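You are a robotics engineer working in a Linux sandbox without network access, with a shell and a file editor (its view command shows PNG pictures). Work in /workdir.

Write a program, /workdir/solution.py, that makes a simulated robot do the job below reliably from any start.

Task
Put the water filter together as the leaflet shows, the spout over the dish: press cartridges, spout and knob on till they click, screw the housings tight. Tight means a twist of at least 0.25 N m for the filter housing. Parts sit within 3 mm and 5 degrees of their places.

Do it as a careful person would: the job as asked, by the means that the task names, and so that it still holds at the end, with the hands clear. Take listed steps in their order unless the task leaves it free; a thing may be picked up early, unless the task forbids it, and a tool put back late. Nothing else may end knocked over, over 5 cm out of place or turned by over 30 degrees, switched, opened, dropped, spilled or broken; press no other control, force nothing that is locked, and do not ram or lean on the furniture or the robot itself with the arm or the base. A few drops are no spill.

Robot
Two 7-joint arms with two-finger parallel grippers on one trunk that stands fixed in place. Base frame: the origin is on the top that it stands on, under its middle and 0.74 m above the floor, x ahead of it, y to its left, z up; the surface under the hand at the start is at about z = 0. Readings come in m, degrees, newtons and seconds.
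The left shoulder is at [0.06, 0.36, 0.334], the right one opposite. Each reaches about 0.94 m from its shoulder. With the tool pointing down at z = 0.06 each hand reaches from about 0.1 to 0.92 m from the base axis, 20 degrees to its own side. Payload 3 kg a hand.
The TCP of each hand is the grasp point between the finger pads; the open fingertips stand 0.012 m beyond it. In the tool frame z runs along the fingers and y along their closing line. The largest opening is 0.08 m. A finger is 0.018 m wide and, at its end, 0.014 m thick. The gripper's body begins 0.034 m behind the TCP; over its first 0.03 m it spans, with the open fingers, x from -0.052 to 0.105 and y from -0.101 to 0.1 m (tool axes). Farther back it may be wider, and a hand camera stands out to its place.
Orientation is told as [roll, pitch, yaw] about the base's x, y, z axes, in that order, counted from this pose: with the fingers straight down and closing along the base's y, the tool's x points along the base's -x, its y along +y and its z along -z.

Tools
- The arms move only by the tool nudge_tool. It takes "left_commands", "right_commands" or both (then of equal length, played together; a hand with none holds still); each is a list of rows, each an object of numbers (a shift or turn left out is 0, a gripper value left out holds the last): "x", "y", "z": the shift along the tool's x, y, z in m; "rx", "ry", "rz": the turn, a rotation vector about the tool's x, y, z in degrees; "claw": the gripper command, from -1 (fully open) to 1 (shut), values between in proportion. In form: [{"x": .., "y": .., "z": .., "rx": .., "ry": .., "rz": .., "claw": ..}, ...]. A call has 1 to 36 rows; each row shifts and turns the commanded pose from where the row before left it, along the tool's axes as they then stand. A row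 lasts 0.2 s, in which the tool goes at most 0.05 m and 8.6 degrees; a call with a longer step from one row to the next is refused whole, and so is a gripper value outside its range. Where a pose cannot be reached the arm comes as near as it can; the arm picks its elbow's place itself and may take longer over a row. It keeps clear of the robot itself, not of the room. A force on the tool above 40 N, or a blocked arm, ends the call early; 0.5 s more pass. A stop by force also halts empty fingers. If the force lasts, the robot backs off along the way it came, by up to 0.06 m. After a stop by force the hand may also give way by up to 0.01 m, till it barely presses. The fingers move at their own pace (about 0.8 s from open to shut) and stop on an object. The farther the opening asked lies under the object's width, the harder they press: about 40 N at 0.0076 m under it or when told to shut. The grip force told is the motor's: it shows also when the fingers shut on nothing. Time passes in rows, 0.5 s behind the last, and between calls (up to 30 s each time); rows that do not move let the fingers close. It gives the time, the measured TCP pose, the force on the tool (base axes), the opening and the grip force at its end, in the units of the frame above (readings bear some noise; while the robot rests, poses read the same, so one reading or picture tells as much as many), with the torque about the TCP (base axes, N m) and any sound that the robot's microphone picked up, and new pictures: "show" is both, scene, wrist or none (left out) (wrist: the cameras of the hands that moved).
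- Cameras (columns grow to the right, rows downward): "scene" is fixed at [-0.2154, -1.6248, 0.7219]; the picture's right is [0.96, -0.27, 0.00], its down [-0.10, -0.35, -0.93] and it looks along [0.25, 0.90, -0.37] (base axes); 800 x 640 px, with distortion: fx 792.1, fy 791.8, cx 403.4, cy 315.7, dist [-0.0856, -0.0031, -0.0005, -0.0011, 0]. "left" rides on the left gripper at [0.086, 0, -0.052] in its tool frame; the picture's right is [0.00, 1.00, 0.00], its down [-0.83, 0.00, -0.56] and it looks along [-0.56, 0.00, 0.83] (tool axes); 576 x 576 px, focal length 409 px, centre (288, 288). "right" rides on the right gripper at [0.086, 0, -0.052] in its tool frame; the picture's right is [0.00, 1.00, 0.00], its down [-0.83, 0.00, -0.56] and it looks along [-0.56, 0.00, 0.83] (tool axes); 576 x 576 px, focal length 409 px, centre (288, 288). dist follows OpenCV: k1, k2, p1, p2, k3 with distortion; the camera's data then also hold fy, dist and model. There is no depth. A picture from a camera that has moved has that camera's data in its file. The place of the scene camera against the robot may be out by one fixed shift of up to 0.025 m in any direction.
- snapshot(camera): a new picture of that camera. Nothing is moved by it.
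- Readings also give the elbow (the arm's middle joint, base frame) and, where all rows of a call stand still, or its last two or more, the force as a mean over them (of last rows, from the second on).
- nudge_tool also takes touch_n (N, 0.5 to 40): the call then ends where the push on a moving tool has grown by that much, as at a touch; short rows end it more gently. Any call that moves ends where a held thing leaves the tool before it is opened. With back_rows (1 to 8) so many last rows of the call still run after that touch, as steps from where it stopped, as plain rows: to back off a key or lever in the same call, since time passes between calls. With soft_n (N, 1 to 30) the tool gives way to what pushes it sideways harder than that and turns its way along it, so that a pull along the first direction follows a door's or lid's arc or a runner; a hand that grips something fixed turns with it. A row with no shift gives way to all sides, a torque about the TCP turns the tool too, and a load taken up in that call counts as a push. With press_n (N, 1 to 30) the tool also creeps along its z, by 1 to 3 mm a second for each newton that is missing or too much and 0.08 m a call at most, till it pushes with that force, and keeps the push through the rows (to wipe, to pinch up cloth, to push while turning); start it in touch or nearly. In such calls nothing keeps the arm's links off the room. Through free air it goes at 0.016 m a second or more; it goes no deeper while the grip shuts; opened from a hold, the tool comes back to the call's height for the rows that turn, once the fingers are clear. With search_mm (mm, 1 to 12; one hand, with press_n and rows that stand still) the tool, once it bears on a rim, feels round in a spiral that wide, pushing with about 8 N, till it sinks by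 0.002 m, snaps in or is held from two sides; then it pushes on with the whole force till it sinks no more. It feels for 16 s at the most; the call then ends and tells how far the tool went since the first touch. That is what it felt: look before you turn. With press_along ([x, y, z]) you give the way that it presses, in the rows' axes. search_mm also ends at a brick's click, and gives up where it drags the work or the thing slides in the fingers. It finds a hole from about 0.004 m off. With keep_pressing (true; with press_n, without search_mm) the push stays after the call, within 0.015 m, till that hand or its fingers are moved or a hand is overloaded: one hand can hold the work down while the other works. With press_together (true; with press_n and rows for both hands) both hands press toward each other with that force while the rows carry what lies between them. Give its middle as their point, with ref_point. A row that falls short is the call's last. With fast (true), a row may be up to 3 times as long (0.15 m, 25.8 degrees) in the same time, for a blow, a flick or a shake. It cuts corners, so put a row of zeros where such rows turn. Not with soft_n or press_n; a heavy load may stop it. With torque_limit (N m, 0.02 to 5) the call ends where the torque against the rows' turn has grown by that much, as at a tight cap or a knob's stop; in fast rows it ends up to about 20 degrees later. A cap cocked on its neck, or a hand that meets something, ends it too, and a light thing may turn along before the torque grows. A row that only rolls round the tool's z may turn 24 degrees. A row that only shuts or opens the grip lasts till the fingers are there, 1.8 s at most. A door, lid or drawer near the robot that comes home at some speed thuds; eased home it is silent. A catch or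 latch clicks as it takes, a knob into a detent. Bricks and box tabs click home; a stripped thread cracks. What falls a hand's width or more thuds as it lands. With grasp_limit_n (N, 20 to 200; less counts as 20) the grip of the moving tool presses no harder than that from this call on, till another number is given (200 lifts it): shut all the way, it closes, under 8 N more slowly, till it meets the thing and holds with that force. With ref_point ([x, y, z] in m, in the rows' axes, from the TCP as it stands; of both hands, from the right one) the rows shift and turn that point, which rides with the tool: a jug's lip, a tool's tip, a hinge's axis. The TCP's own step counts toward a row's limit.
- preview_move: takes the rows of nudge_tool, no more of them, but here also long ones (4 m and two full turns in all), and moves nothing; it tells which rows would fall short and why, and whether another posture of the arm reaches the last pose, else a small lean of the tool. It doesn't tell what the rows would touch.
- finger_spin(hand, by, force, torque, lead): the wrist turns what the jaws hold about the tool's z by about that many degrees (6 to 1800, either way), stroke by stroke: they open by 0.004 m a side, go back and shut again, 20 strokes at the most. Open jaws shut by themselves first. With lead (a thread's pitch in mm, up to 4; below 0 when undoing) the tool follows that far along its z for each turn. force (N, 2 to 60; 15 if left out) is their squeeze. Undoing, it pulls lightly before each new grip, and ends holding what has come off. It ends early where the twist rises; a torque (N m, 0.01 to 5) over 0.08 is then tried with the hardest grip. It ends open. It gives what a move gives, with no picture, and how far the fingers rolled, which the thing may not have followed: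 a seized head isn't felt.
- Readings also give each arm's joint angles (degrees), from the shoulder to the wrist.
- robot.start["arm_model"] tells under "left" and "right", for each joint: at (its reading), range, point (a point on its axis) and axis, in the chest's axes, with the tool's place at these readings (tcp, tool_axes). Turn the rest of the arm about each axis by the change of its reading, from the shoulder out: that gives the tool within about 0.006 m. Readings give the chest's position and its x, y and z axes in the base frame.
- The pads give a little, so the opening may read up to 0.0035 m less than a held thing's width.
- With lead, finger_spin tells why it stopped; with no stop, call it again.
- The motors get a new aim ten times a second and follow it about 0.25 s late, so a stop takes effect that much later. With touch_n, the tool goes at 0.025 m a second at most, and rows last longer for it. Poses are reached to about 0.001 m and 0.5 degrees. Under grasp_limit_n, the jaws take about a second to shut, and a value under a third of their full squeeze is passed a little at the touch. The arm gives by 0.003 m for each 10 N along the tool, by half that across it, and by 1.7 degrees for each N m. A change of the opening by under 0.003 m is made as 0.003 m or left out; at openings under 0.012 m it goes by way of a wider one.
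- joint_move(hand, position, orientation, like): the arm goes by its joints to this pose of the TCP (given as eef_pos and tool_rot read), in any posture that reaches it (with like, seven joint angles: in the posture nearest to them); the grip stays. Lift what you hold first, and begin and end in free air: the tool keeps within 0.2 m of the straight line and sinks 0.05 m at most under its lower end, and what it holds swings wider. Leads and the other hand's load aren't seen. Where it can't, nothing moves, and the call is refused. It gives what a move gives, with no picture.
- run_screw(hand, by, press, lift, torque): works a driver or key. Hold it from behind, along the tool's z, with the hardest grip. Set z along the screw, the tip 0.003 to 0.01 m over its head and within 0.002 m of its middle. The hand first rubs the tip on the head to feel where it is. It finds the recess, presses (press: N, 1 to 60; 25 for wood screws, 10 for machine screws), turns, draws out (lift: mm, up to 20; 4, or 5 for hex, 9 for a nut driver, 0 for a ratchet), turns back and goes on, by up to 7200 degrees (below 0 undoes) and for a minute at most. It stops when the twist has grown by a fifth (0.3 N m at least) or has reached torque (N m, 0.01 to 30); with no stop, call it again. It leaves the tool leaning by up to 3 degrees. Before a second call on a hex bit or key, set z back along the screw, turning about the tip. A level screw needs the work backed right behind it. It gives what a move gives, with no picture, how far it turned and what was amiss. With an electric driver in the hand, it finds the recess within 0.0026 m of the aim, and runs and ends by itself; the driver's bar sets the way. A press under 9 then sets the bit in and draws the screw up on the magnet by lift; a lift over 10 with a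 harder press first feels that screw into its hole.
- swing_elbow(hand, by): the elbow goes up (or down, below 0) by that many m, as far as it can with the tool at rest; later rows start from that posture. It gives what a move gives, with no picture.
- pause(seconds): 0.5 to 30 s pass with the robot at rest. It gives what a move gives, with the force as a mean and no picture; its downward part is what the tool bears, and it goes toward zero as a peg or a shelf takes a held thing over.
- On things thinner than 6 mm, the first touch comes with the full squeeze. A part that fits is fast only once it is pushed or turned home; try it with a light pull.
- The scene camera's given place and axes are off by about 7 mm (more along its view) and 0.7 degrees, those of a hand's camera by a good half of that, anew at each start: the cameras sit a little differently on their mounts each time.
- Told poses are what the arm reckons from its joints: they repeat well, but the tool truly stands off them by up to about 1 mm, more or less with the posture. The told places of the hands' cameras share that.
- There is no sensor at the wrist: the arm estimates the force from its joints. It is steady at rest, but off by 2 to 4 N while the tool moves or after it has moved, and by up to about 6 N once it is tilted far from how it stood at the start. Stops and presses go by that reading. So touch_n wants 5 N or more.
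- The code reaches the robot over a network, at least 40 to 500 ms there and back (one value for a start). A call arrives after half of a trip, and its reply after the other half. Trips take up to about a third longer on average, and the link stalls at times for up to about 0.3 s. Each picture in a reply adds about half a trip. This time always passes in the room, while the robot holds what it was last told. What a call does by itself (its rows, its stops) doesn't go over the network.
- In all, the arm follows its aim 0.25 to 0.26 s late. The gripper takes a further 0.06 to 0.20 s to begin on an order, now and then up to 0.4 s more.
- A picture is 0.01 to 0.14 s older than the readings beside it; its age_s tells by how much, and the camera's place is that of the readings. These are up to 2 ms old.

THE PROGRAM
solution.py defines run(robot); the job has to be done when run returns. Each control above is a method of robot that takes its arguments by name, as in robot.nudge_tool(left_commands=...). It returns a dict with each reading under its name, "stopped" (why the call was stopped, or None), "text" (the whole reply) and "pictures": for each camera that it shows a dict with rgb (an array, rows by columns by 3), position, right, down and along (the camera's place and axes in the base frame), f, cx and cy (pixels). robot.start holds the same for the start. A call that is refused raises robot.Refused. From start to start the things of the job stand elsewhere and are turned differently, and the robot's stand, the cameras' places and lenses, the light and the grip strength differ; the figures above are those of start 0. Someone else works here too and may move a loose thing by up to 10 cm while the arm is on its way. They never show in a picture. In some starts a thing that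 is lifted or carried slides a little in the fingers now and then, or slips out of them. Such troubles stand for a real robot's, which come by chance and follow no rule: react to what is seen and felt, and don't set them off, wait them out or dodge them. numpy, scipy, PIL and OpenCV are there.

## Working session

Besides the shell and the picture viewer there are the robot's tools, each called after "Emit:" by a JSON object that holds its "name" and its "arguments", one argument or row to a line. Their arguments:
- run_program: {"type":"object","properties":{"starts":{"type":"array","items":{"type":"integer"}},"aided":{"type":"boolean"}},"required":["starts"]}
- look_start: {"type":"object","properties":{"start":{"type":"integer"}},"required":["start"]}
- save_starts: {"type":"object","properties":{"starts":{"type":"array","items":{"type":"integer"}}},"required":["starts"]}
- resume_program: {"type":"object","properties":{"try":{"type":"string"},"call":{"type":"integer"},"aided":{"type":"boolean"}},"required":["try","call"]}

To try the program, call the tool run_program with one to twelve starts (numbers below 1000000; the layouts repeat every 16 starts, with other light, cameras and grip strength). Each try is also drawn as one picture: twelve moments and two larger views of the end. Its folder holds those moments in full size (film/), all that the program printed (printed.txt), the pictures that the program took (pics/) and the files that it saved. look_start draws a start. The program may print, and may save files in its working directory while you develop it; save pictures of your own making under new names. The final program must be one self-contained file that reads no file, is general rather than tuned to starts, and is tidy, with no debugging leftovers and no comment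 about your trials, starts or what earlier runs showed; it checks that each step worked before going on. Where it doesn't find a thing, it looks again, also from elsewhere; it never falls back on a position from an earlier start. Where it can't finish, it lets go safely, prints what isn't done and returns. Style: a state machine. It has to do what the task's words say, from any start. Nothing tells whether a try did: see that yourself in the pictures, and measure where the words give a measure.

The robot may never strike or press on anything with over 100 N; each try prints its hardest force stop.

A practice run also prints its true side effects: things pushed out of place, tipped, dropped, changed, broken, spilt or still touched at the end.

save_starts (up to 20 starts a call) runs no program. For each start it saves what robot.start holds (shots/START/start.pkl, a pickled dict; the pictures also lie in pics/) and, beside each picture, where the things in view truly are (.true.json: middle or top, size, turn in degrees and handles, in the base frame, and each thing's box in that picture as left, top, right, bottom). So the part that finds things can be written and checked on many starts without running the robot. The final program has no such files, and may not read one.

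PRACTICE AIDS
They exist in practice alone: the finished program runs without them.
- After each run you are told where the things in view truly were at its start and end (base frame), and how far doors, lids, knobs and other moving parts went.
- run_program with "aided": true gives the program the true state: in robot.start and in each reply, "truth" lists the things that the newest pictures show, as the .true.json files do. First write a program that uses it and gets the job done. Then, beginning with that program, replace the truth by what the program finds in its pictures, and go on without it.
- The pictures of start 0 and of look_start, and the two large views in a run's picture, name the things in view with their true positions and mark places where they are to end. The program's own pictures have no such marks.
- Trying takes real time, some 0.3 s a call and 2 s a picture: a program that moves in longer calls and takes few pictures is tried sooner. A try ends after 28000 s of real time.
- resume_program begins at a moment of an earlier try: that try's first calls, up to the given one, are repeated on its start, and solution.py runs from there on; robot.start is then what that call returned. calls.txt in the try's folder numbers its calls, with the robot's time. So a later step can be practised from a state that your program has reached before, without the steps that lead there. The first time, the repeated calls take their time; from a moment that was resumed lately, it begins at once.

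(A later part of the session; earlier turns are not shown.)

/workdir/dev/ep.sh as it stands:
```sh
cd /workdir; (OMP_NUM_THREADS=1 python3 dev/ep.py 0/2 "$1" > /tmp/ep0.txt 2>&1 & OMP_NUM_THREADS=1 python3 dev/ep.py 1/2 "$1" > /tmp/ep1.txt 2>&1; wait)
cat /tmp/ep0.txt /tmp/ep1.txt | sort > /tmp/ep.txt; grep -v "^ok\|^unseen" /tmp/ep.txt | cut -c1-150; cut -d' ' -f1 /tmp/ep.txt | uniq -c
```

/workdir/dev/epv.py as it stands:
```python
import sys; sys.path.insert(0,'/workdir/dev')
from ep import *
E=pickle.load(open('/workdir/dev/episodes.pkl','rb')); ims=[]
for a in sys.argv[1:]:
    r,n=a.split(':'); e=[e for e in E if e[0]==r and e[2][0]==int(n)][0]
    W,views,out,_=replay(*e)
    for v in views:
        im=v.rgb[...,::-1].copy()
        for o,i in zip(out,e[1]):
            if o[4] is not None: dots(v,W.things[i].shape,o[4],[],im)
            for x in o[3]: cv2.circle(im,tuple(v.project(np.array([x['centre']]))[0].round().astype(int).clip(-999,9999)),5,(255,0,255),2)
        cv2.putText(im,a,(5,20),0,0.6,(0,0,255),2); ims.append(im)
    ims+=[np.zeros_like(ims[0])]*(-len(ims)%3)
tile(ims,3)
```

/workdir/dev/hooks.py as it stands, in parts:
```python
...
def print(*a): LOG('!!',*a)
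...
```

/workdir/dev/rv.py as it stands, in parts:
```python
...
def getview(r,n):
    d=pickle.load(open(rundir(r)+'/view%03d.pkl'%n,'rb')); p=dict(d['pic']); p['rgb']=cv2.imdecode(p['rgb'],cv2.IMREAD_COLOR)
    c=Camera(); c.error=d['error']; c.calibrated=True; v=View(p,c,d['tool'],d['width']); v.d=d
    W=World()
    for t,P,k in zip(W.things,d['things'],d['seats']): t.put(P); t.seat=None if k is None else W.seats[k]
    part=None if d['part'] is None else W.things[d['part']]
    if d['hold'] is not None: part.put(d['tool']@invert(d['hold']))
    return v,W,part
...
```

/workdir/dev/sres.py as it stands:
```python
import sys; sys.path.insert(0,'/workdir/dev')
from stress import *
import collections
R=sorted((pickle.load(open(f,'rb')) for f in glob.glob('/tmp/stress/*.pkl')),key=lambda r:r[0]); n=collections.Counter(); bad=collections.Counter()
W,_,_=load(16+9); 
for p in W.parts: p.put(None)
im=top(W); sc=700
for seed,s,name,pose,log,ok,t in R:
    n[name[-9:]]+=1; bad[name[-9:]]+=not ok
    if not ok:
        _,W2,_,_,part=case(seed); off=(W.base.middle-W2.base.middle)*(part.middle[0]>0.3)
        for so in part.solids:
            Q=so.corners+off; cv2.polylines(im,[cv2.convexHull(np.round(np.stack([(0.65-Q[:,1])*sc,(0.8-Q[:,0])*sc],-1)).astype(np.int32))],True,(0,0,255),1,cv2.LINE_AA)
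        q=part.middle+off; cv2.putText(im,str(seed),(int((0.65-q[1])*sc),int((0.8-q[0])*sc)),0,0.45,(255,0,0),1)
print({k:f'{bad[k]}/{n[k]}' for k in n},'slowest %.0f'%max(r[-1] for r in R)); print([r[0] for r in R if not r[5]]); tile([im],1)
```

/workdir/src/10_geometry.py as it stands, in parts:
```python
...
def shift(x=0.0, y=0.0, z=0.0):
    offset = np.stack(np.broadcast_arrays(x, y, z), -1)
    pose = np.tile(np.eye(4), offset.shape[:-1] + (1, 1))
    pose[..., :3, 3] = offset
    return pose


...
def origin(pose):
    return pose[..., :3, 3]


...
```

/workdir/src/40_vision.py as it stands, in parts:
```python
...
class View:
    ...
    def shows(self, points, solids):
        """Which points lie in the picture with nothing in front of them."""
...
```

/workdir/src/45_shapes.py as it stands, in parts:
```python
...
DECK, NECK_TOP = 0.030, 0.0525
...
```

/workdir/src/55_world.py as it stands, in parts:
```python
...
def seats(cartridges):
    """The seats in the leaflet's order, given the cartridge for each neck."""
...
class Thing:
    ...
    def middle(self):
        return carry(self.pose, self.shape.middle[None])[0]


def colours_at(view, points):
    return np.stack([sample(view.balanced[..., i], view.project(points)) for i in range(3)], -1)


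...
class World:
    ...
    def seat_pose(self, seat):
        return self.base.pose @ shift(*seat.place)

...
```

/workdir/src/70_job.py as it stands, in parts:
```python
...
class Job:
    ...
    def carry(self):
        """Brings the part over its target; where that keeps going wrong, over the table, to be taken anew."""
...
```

View /workdir/v/a.png

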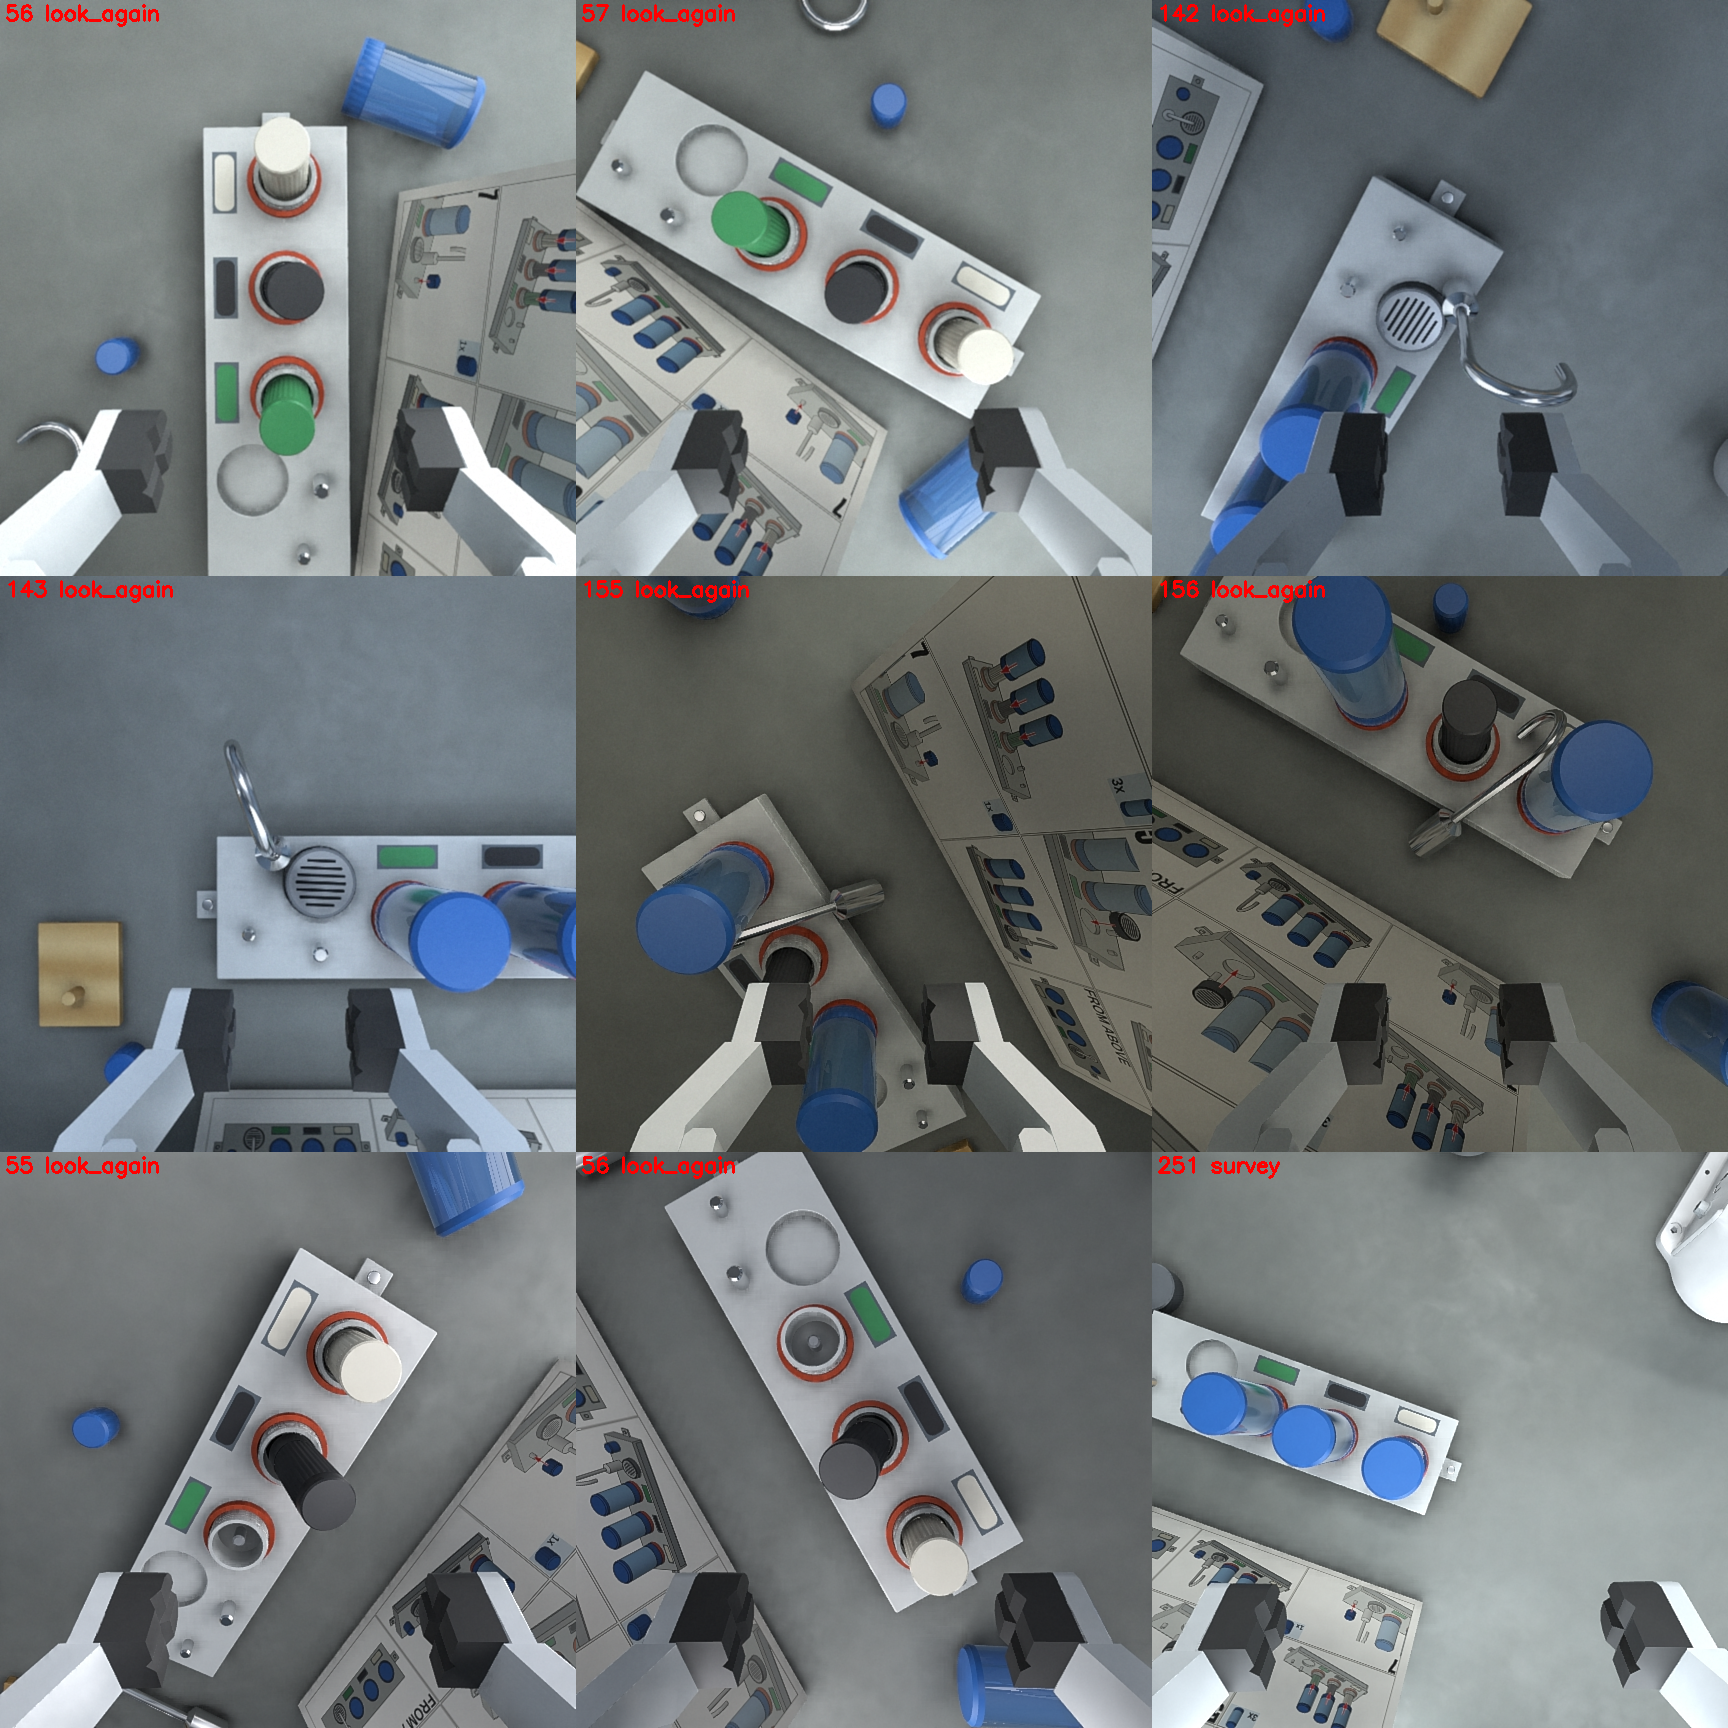

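```bash
cd /workdir; time bash dev/ep.sh 036; cat src/10_geometry.py src/30_solids.py
```

```text
GHOST 036_start105 191 dish 0 [] 14s
GHOST 036_start105 196 dish 0 [] 13s
GHOST 036_start105 201 dish 0 [] 6s
GHOST 036_start105 204 dish 0 [] 12s
GHOST 036_start105 209 dish 0 [] 9s
GHOST 036_start105 212 dish 0 [] 13s
GHOST 036_start105 217 dish 0 [] 17s
GHOST 036_start105 222 dish 0 [] 6s
GHOST 036_start105 225 dish 0 [] 13s
GHOST 036_start105 230 dish 0 [] 5s
GHOST 036_start109 23 seal ring 0 [] 0s
NONE 036_start103 42 seal ring 0 [([0.078, 0.533, 0.03], 90)] 0s
NONE 036_start105 131 green cartridge 0 [([0.242, 0.008, 0.017], 90)] 3s
NONE 036_start105 236 dish 0 [([0.328, -0.275, 0.01], 180)] 13s
NONE 036_start96 155 spout 0 [([0.384, -0.035, 0.037], 55)] 16s
NONE 036_start97 58 black cartridge 0 [([0.428, 0.089, 0.084], 15)] 6s
NONE 036_start99 59 black cartridge 0 [([0.142, 0.505, 0.017], 90)] 2s
OFF 036_start105 118 green cartridge 14mm tilt 90 sup 0.52 ov 2 [([0.311, -0.122, 0.031], 112)] 1s
OFF 036_start105 121 green cartridge 14mm tilt 90 sup 0.64 ov 4 [([0.311, -0.122, 0.031], 112)] 2s
OFF 036_start105 255 dish 310mm tilt 90 sup 0.36 ov -0 [([0.328, -0.275, 0.01], 180)] 3s
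OFF 036_start105 260 dish 316mm tilt 90 sup 0.48 ov -0 [([0.328, -0.275, 0.01], 180)] 2s
OFF 036_start105 265 dish 305mm tilt 91 sup 0.42 ov -1 [([0.328, -0.275, 0.01], 180)] 3s
OFF 036_start105 270 dish 158mm tilt 104 sup 0.56 ov 4 [([0.328, -0.275, 0.01], 180)] 8s
OFF 036_start105 273 dish 306mm tilt 90 sup 0.43 ov 0 [([0.328, -0.275, 0.01], 180)] 7s
OFF 036_start105 278 dish 315mm tilt 90 sup 0.48 ov -0 [([0.328, -0.275, 0.01], 180)] 9s
OFF 036_start105 283 dish 310mm tilt 90 sup 0.50 ov 0 [([0.328, -0.275, 0.01], 180)] 2s
OFF 036_start105 288 dish 304mm tilt 90 sup 0.44 ov 0 [([0.328, -0.275, 0.01], 180)] 3s
OFF 036_start105 293 dish 299mm tilt 90 sup 0.46 ov 0 [([0.328, -0.275, 0.01], 180)] 2s
OFF 036_start105 298 dish 304mm tilt 90 sup 0.51 ov 0 [([0.328, -0.275, 0.01], 180)] 2s
OFF 036_start105 304 dish 304mm tilt 90 sup 0.50 ov 0 [([0.328, -0.275, 0.01], 180)] 1s
OFF 036_start105 310 dish 307mm tilt 90 sup 0.75 ov 0 [([0.328, -0.275, 0.01], 180)] 1s
OFF 036_start105 315 dish 299mm tilt 90 sup 0.48 ov 0 [([0.328, -0.275, 0.01], 180)] 3s
OFF 036_start105 320 dish 307mm tilt 90 sup 0.67 ov 0 [([0.328, -0.275, 0.01], 180)] 1s
OFF 036_start105 325 dish 304mm tilt 90 sup 0.45 ov 0 [([0.328, -0.275, 0.01], 180)] 3s
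OFF 036_start105 331 dish 307mm tilt 90 sup 0.74 ov 0 [([0.328, -0.275, 0.01], 180)] 1s
OFF 036_start105 336 dish 299mm tilt 90 sup 0.49 ov 0 [([0.328, -0.275, 0.01], 180)] 2s
OFF 036_start105 341 dish 307mm tilt 90 sup 0.68 ov 0 [([0.328, -0.275, 0.01], 180)] 1s
OFF 036_start105 346 dish 281mm tilt 90 sup 0.45 ov 0 [([0.328, -0.275, 0.01], 180)] 2s
OFF 036_start105 351 dish 282mm tilt 89 sup 0.57 ov -3 [([0.328, -0.275, 0.01], 180)] 4s
OFF 036_start105 57 black cartridge 341mm tilt 103 sup 0.39 ov 2 [([0.235, 0.235, 0.017], 90)] 7s
OFF 036_start105 60 black cartridge 328mm tilt 0 sup 0.62 ov 2 [([0.235, 0.235, 0.017], 90)] 3s
OFF 036_start109 142 spout 107mm tilt 92 sup 0.44 ov 10 [([0.344, -0.015, 0.105], 0)] 17s
OFF 036_start110 56 black cartridge 109mm tilt 86 sup 0.55 ov 9 [([0.421, -0.016, 0.085], 4)] 4s
OFF 036_start96 59 white cartridge 120mm tilt 3 sup 0.41 ov 4 [([0.365, 0.021, 0.085], 4)] 4s
OFF 036_start96 62 white cartridge 222mm tilt 14 sup 0.52 ov -3 [([0.365, 0.021, 0.085], 4)] 1s
OFF 036_start96 67 white cartridge 7mm tilt 1 sup 0.57 ov 17 [([0.365, 0.021, 0.085], 4)] 0s
OFF 036_start97 55 black cartridge 154mm tilt 90 sup 0.36 ov 1 [([0.428, 0.089, 0.084], 15)] 3s
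OFF 036_start99 51 black cartridge 508mm tilt 90 sup 0.46 ov -1 [([0.142, 0.505, 0.017], 90)] 2s
OFF 036_start99 54 black cartridge 746mm tilt 88 sup 0.37 ov 0 [([0.142, 0.505, 0.017], 90)] 4s
     11 GHOST
      6 NONE
     32 OFF
     56 ok
# ---------------------------------------------------------------------------
# Poses: 4 x 4 matrices in the base frame; leading axes hold whole batches.
# ---------------------------------------------------------------------------
UP = np.array([0.0, 0.0, 1.0])
TOOL_DOWN = np.diag([-1.0, 1.0, -1.0, 1.0])


def shift(x=0.0, y=0.0, z=0.0):
    offset = np.stack(np.broadcast_arrays(x, y, z), -1)
    pose = np.tile(np.eye(4), offset.shape[:-1] + (1, 1))
    pose[..., :3, 3] = offset
    return pose


def spin(axis, angle):
    """A turn about the x, y or z axis (0, 1, 2), in radians."""
    angle = np.asarray(angle, float)
    i, j = (axis + 1) % 3, (axis + 2) % 3
    pose = np.tile(np.eye(4), angle.shape + (1, 1))
    pose[..., i, i] = pose[..., j, j] = np.cos(angle)
    pose[..., j, i] = np.sin(angle)
    pose[..., i, j] = -np.sin(angle)
    return pose


def turn(axis, degrees):
    return spin(axis, np.radians(degrees))


def make_pose(place, rotation):
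    pose = shift(*np.moveaxis(np.asarray(place, float), -1, 0))
    pose[..., :3, :3] = rotation
    return pose


def small_motion(six):
    """The pose that shifts by the first three numbers and turns by the last three."""
    return make_pose(six[:3], Rotation.from_rotvec(six[3:]).as_matrix())


def invert(pose):
    back = np.swapaxes(pose[..., :3, :3], -1, -2)
    return make_pose(-(back @ pose[..., :3, 3:])[..., 0], back)


def carry(pose, points):
    return points @ np.swapaxes(pose[..., :3, :3], -1, -2) + pose[..., None, :3, 3]


def moved(pose, offset):
    return shift(*np.moveaxis(np.asarray(offset, float), -1, 0)) @ pose


def origin(pose):
    return pose[..., :3, 3]


def length(vector):
    return np.sqrt((vector * vector).sum(-1))


def unit(vector):
    return vector / np.maximum(length(vector), 1e-12)[..., None]


def wrap(angle):
    return (angle + np.pi) % (2 * np.pi) - np.pi


def turn_between(start, end):
    """The rotation vector from one pose to the other, in the axes of the first."""
    change = np.swapaxes(start[..., :3, :3], -1, -2) @ end[..., :3, :3]
    return Rotation.from_matrix(change.reshape(-1, 3, 3)).as_rotvec().reshape(change.shape[:-1])


def differ(first, second, distance, degrees):
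    return (length(origin(first) - origin(second)) > distance
            or np.degrees(length(turn_between(first, second))) > degrees)


def line(start, end, step=0.03, degrees=7.0):
    """Evenly spaced poses on the straight way, without the start."""
    rotation, offset = turn_between(start, end), origin(end) - origin(start)
    count = max(1, math.ceil(length(offset) / step), math.ceil(np.degrees(length(rotation)) / degrees))
    share = np.arange(1, count + 1)[:, None] / count
    return make_pose(origin(start) + share * offset,
                     start[:3, :3] @ Rotation.from_rotvec(share * rotation).as_matrix())


def polyline(corners, step=0.03, degrees=7.0):
    return np.concatenate([line(a, b, step, degrees) for a, b in zip(corners, corners[1:])])


def grid(*axes):
    """Every combination of the given values, as one flat array for each axis."""
    return [a.ravel() for a in np.meshgrid(*axes, indexing="ij")]
# ---------------------------------------------------------------------------
# Convex solids: what the hands keep clear of and what hides things in pictures.
# ---------------------------------------------------------------------------
class Solid:
    def __init__(self, corners, planes=None):
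        self.corners = np.asarray(corners, float)
        if planes is None:
            planes = np.unique(ConvexHull(self.corners).equations.round(7), axis=0)
        self.planes = planes
        self.low, self.high = self.corners.min(0), self.corners.max(0)

    def placed(self, pose):
        return Solid(carry(pose, self.corners), self.planes @ invert(pose))

    def distance(self, points):
        """Never more than the true distance; below zero inside."""
        return (points @ self.planes[:, :3].T + self.planes[:, 3]).max(-1)

    def hides(self, eye, points, slack=0.003):
        rays = points - eye
        rate = rays @ self.planes[:, :3].T
        crossing = -(self.planes[:, :3] @ eye + self.planes[:, 3]) / np.where(np.abs(rate) < 1e-12, 1e-12, rate)
        enters = np.where(rate < 0, crossing, 0).max(1)
        leaves = np.where(rate >= 0, crossing, np.inf).min(1)
        return (enters < leaves) & (enters < 1 - slack / length(rays))


def circle(x, y, z, radius, count=24):
    angle = np.arange(count) * 2 * np.pi / count
    return np.stack([x + radius * np.cos(angle), y + radius * np.sin(angle), np.full(count, float(z))], -1)


def box(xs, ys, zs):
    return Solid(list(itertools.product(xs, ys, zs)))


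def post(x, y, bottom, top, radius, sides=16):
    return Solid(np.vstack([circle(x, y, z, radius, sides) for z in (bottom, top)]))


def rod(start, end, radius):
    along = unit(np.subtract(end, start))
    across = unit(np.cross(along, [0.1, 1.0, 0.0]))
    section = circle(0, 0, 0, radius, 8) @ np.array([across, np.cross(along, across), along])
    return Solid(np.vstack([section + start, section + end]))


def clearance(solids, balls, limit=0.03):
    """The gap between the solids and each ball (x, y, z, radius), as far as it is under the limit."""
    flat = balls.reshape(-1, 4)
    gaps = np.full(len(flat), limit)
    lows, highs = (flat[:, :3] - flat[:, 3:] - limit).T.copy(), (flat[:, :3] + flat[:, 3:] + limit).T.copy()
    least, most = np.nanmin(lows, 1, initial=np.inf), np.nanmax(highs, 1, initial=-np.inf)
    for solid in solids:
        if (least > solid.high).any() or (most < solid.low).any():
            continue
        near = np.flatnonzero((lows[2] < solid.high[2]) & (lows[1] < solid.high[1]) & (highs[1] > solid.low[1]))
        near = near[(lows[0, near] < solid.high[0]) & (highs[0, near] > solid.low[0])]
        gaps[near] = np.minimum(gaps[near], solid.distance(flat[near, :3]) - flat[near, 3])
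    return gaps.reshape(balls.shape[:-1])


def balls_at(xs, ys, zs, radius):
    return np.stack(grid(np.atleast_1d(xs), np.atleast_1d(ys), np.atleast_1d(zs), [radius]), -1)


def carry_balls(pose, balls):
    centres = carry(pose, balls[:, :3])
    return np.concatenate([centres, np.broadcast_to(balls[:, 3:], centres.shape[:-1] + (1,))], -1)


FINGER = np.array([(x, y, z) for x in (-0.009, 0.009)
                   for y, z in ((0, 0.012), (0.014, 0.012), (0.015, -0.004), (0.027, -0.034), (0, -0.034))])


def fingers(width):
    """Both fingers as solids in the tool frame."""
    return [Solid((FINGER + [0, width / 2, 0]) * [1, side, 1]) for side in (1, -1)]


def arm_column(x, y):
    """The part of an arm that stays in place, from its foot to its shoulder."""
    return [box((x - 0.16, x + 0.01), (y - 0.1, y + 0.1), (0, 0.015)), post(x, y, 0, 0.14, 0.075),
            box((x - 0.15, x), (y - 0.08, y + 0.08), (0, 0.1)), post(x, y, 0.14, 0.22, 0.062),
            post(x, y, 0.22, 0.40, 0.1), rod((x, y, 0.32), (x + 0.04, 0.65 * y, 0.32), 0.075)]


def from_column(points):
    """The level way from the nearer arm's column to the points."""
    return points * [1, 1, 0] - [COLUMN_X, 0, 0] - np.copysign([0, COLUMN_Y, 0], points)


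COLUMN_X, COLUMN_Y = 0.06, 0.36
TABLE = box((-1, 2), (-2, 2), (-1, 0))
TRUNK = [post(0, 0, 0, 0.04, 0.054), box((-0.11, 0.035), (-0.035, 0.035), (0.03, 0.125)),
         rod((-0.02, 0, 0.1), (-0.18, 0, 0.8), 0.04), *arm_column(COLUMN_X, COLUMN_Y), *arm_column(COLUMN_X, -COLUMN_Y)]
real	2m54.535s
user	5m9.903s
sys	0m2.203s
```

```bash
cd /workdir && python3 dev/epv.py 036_start105:191 036_start105:236 036_start105:310 036_start105:60 && python3 -c "
import cv2; im=cv2.imread('v/a.png'); cv2.imwrite('v/a.png',cv2.resize(im,None,fx=0.8,fy=0.8,interpolation=cv2.INTER_AREA))"
```

```text
(no output)
```

View /workdir/v/a.png

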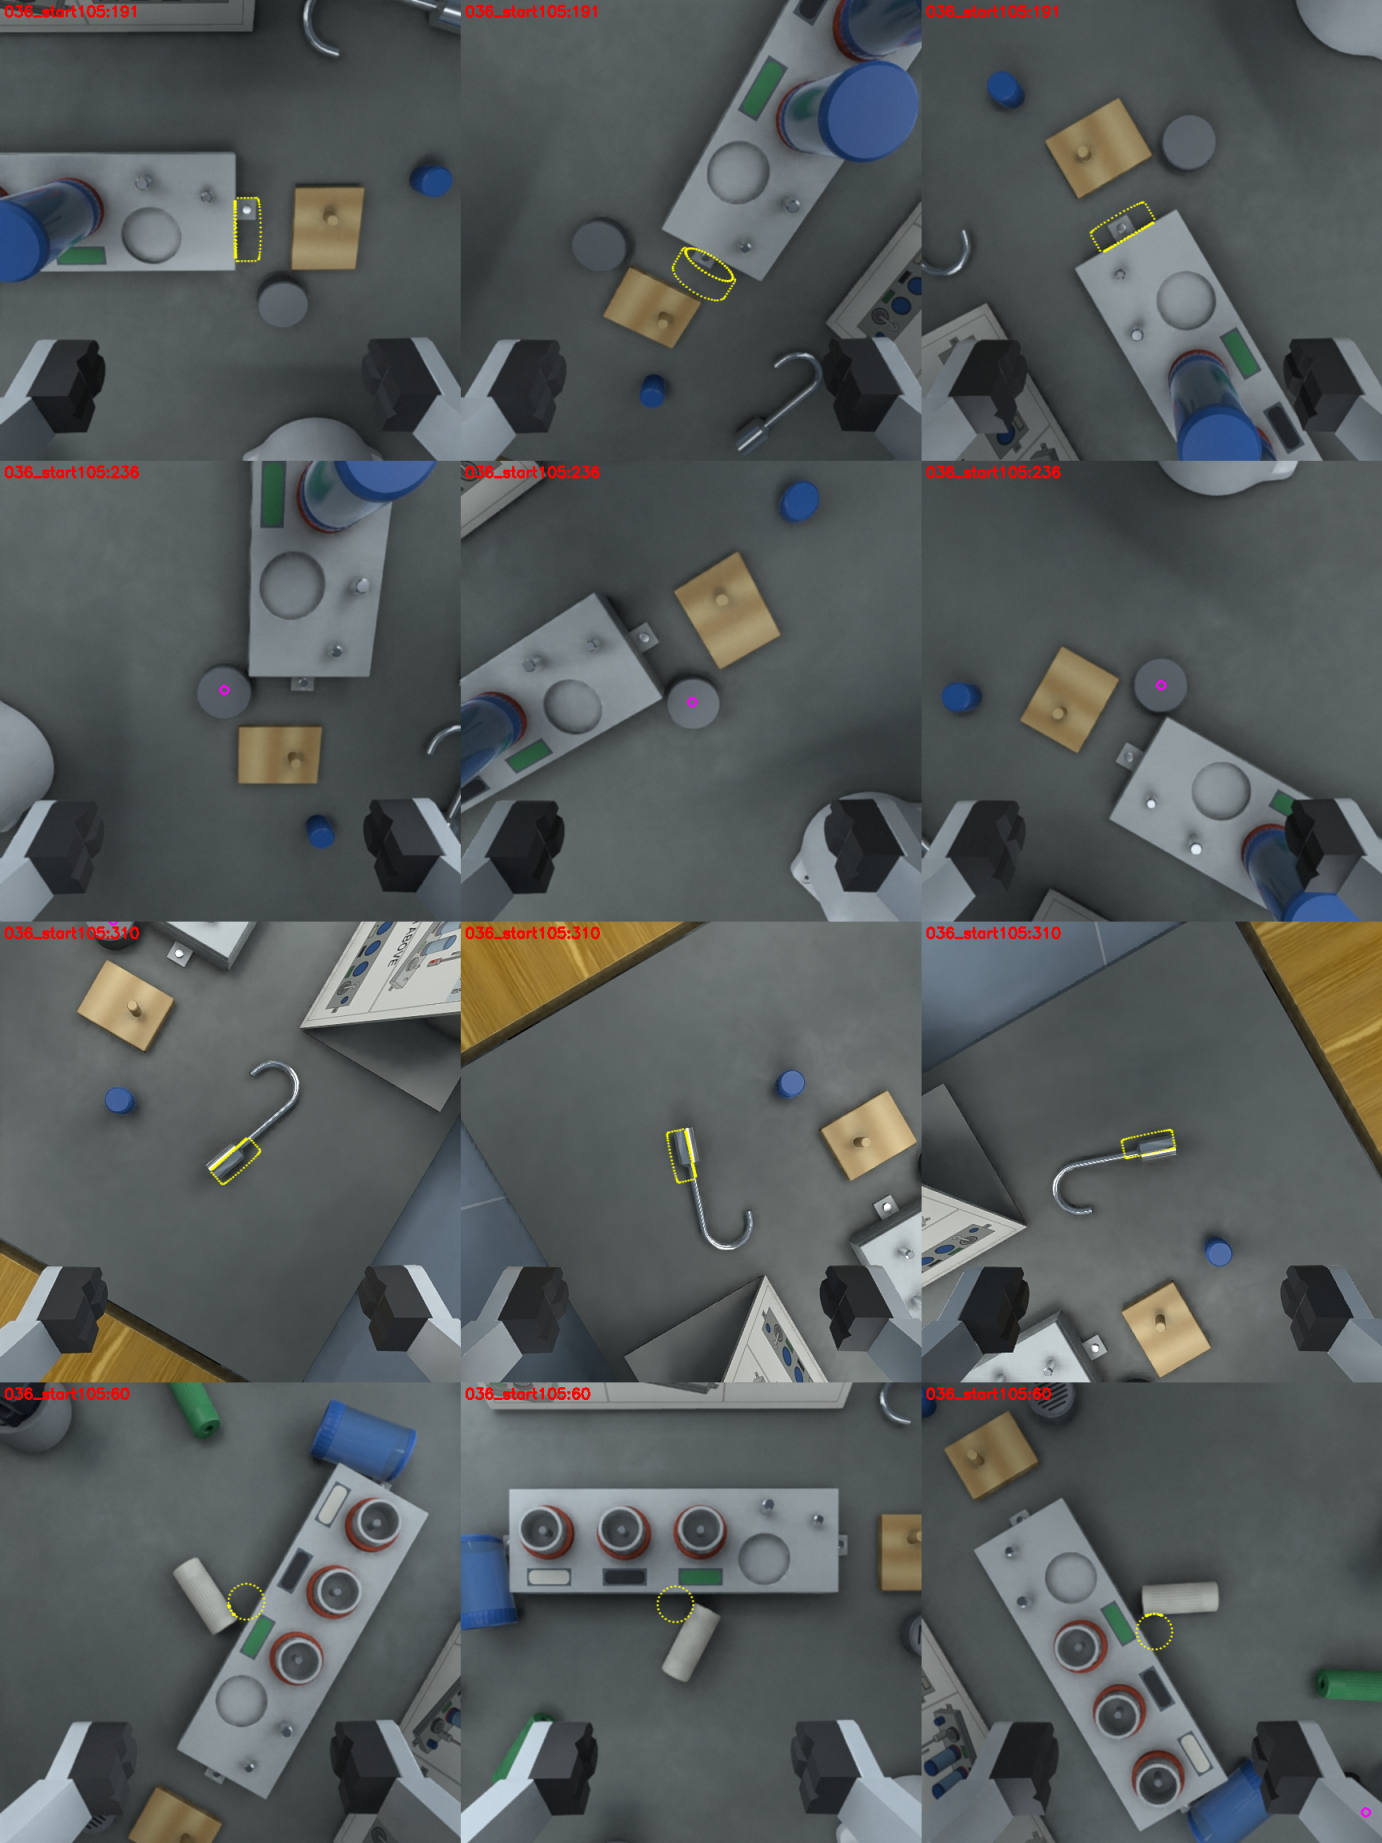

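```bash
cd /workdir && rm -rf /tmp/src_036 && cp -r src /tmp/src_036 && mkdir -p keep && cp -r src keep/src_036 && cat dev/edit.py dev/ev.sh dev/st.sh; ls dev; cat dev/ev.py 2>/dev/null | head -40; python3 - <<'P'
import sys; sys.path.insert(0,'dev')
from rv import *
# tint of white cartridge vs deck
for r,n in (('036_start96',59),('036_start110',56),('036_start97',55),('036_start105',60),('035_start88',60),('035_start91',60),('033_start55',70),('034_start85',60)):
    v,W,p=getview(r,n); t=[t for t in W.parts if t.shape.name=='white cartridge'][0]
    P=t.pose if t.pose is not None else W.seat_pose(W.seats[3])@shift(z=0.012)
    c=colours_at(v,carry(P,np.array([[0,0,0.08],[0.004,0,0.08]]))).mean(0); d=np.median(colours_at(v,carry(W.base.pose,np.array([[0.048,y,DECK] for y in np.linspace(-0.17,0.17,12)]))),0)
    f=lambda c:((c[0]-c[2])/(c.mean()+10))
    print(r,c.round(),d.round(),'%.3f %.3f'%(f(c),f(d)),v.shows(t.middle[None] if t.pose is not None else origin(P)[None],[]))
P
```

```text
def sub(f,a,b):
    f='/workdir/src/'+f+'.py' if '/' not in f else f
    s=open(f).read(); assert s.count(a)==1,(f,s.count(a),a); open(f,'w').write(s.replace(a,b))
def between(f,a,b,new):
    f='/workdir/src/'+f+'.py' if '/' not in f else f
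    s=open(f).read(); i=s.index(a); j=s.index(b,i) if b else len(s); open(f,'w').write(s[:i]+new+s[j:])
cd /workdir
(OMP_NUM_THREADS=1 python3 dev/evalvis.py 16 17 18 19 20 21 22 23 > /tmp/a.txt 2>&1 & OMP_NUM_THREADS=1 python3 dev/evalvis.py 24 25 26 27 28 29 30 31 > /tmp/b.txt 2>&1; wait); cat /tmp/a.txt /tmp/b.txt
cd /workdir; (OMP_NUM_THREADS=1 python3 dev/stress.py "list($1)[0::2]" & OMP_NUM_THREADS=1 python3 dev/stress.py "list($1)[1::2]"; wait); python3 dev/sres.py
base0.py
build.sh
cal.pkl
chaos.py
data.py
dishfit.py
drops.py
e_reach.py
edit.py
ep.py
ep.sh
epd.py
episodes.pkl
epv.py
ev.sh
evalvis.py
exp.sh
fitbase.py
held.py
heldv.py
hooks.py
jit.py
jt.sh
kin0.py
lg.sh
lib.py
meas.py
mini.py
mont.py
mouth.py
plansim.py
prof.py
ps.sh
psall.sh
rv.py
slips.py
slog.py
spfit.py
sres.py
st.sh
stress.py
survey0.py
why.py
world16.pkl
world17.pkl
world18.pkl
world19.pkl
world20.pkl
world21.pkl
world22.pkl
world23.pkl
world24.pkl
world25.pkl
world26.pkl
world27.pkl
world28.pkl
world29.pkl
world30.pkl
world31.pkl
x_arms.py
x_drop.py
x_ringoff.py
036_start96 [194. 187. 180.] [140. 137. 140.] 0.069 -0.003 [ True]
036_start110 [247. 238. 231.] [180. 179. 181.] 0.066 -0.005 [ True]
036_start97 [235. 225. 216.] [173. 172. 175.] 0.080 -0.013 [ True]
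036_start105 [178. 171. 163.] [151. 148. 151.] 0.079 -0.004 [ True]
035_start88 [93. 92. 87.] [136. 136. 137.] 0.060 -0.006 [ True]
035_start91 [150. 144. 139.] [162. 162. 164.] 0.076 -0.008 [ True]
033_start55 [122. 121. 120.] [117. 118. 116.] 0.013 0.011 [False]
034_start85 [ 83.  94. 108.] [143. 142. 144.] -0.236 -0.004 [False]
```

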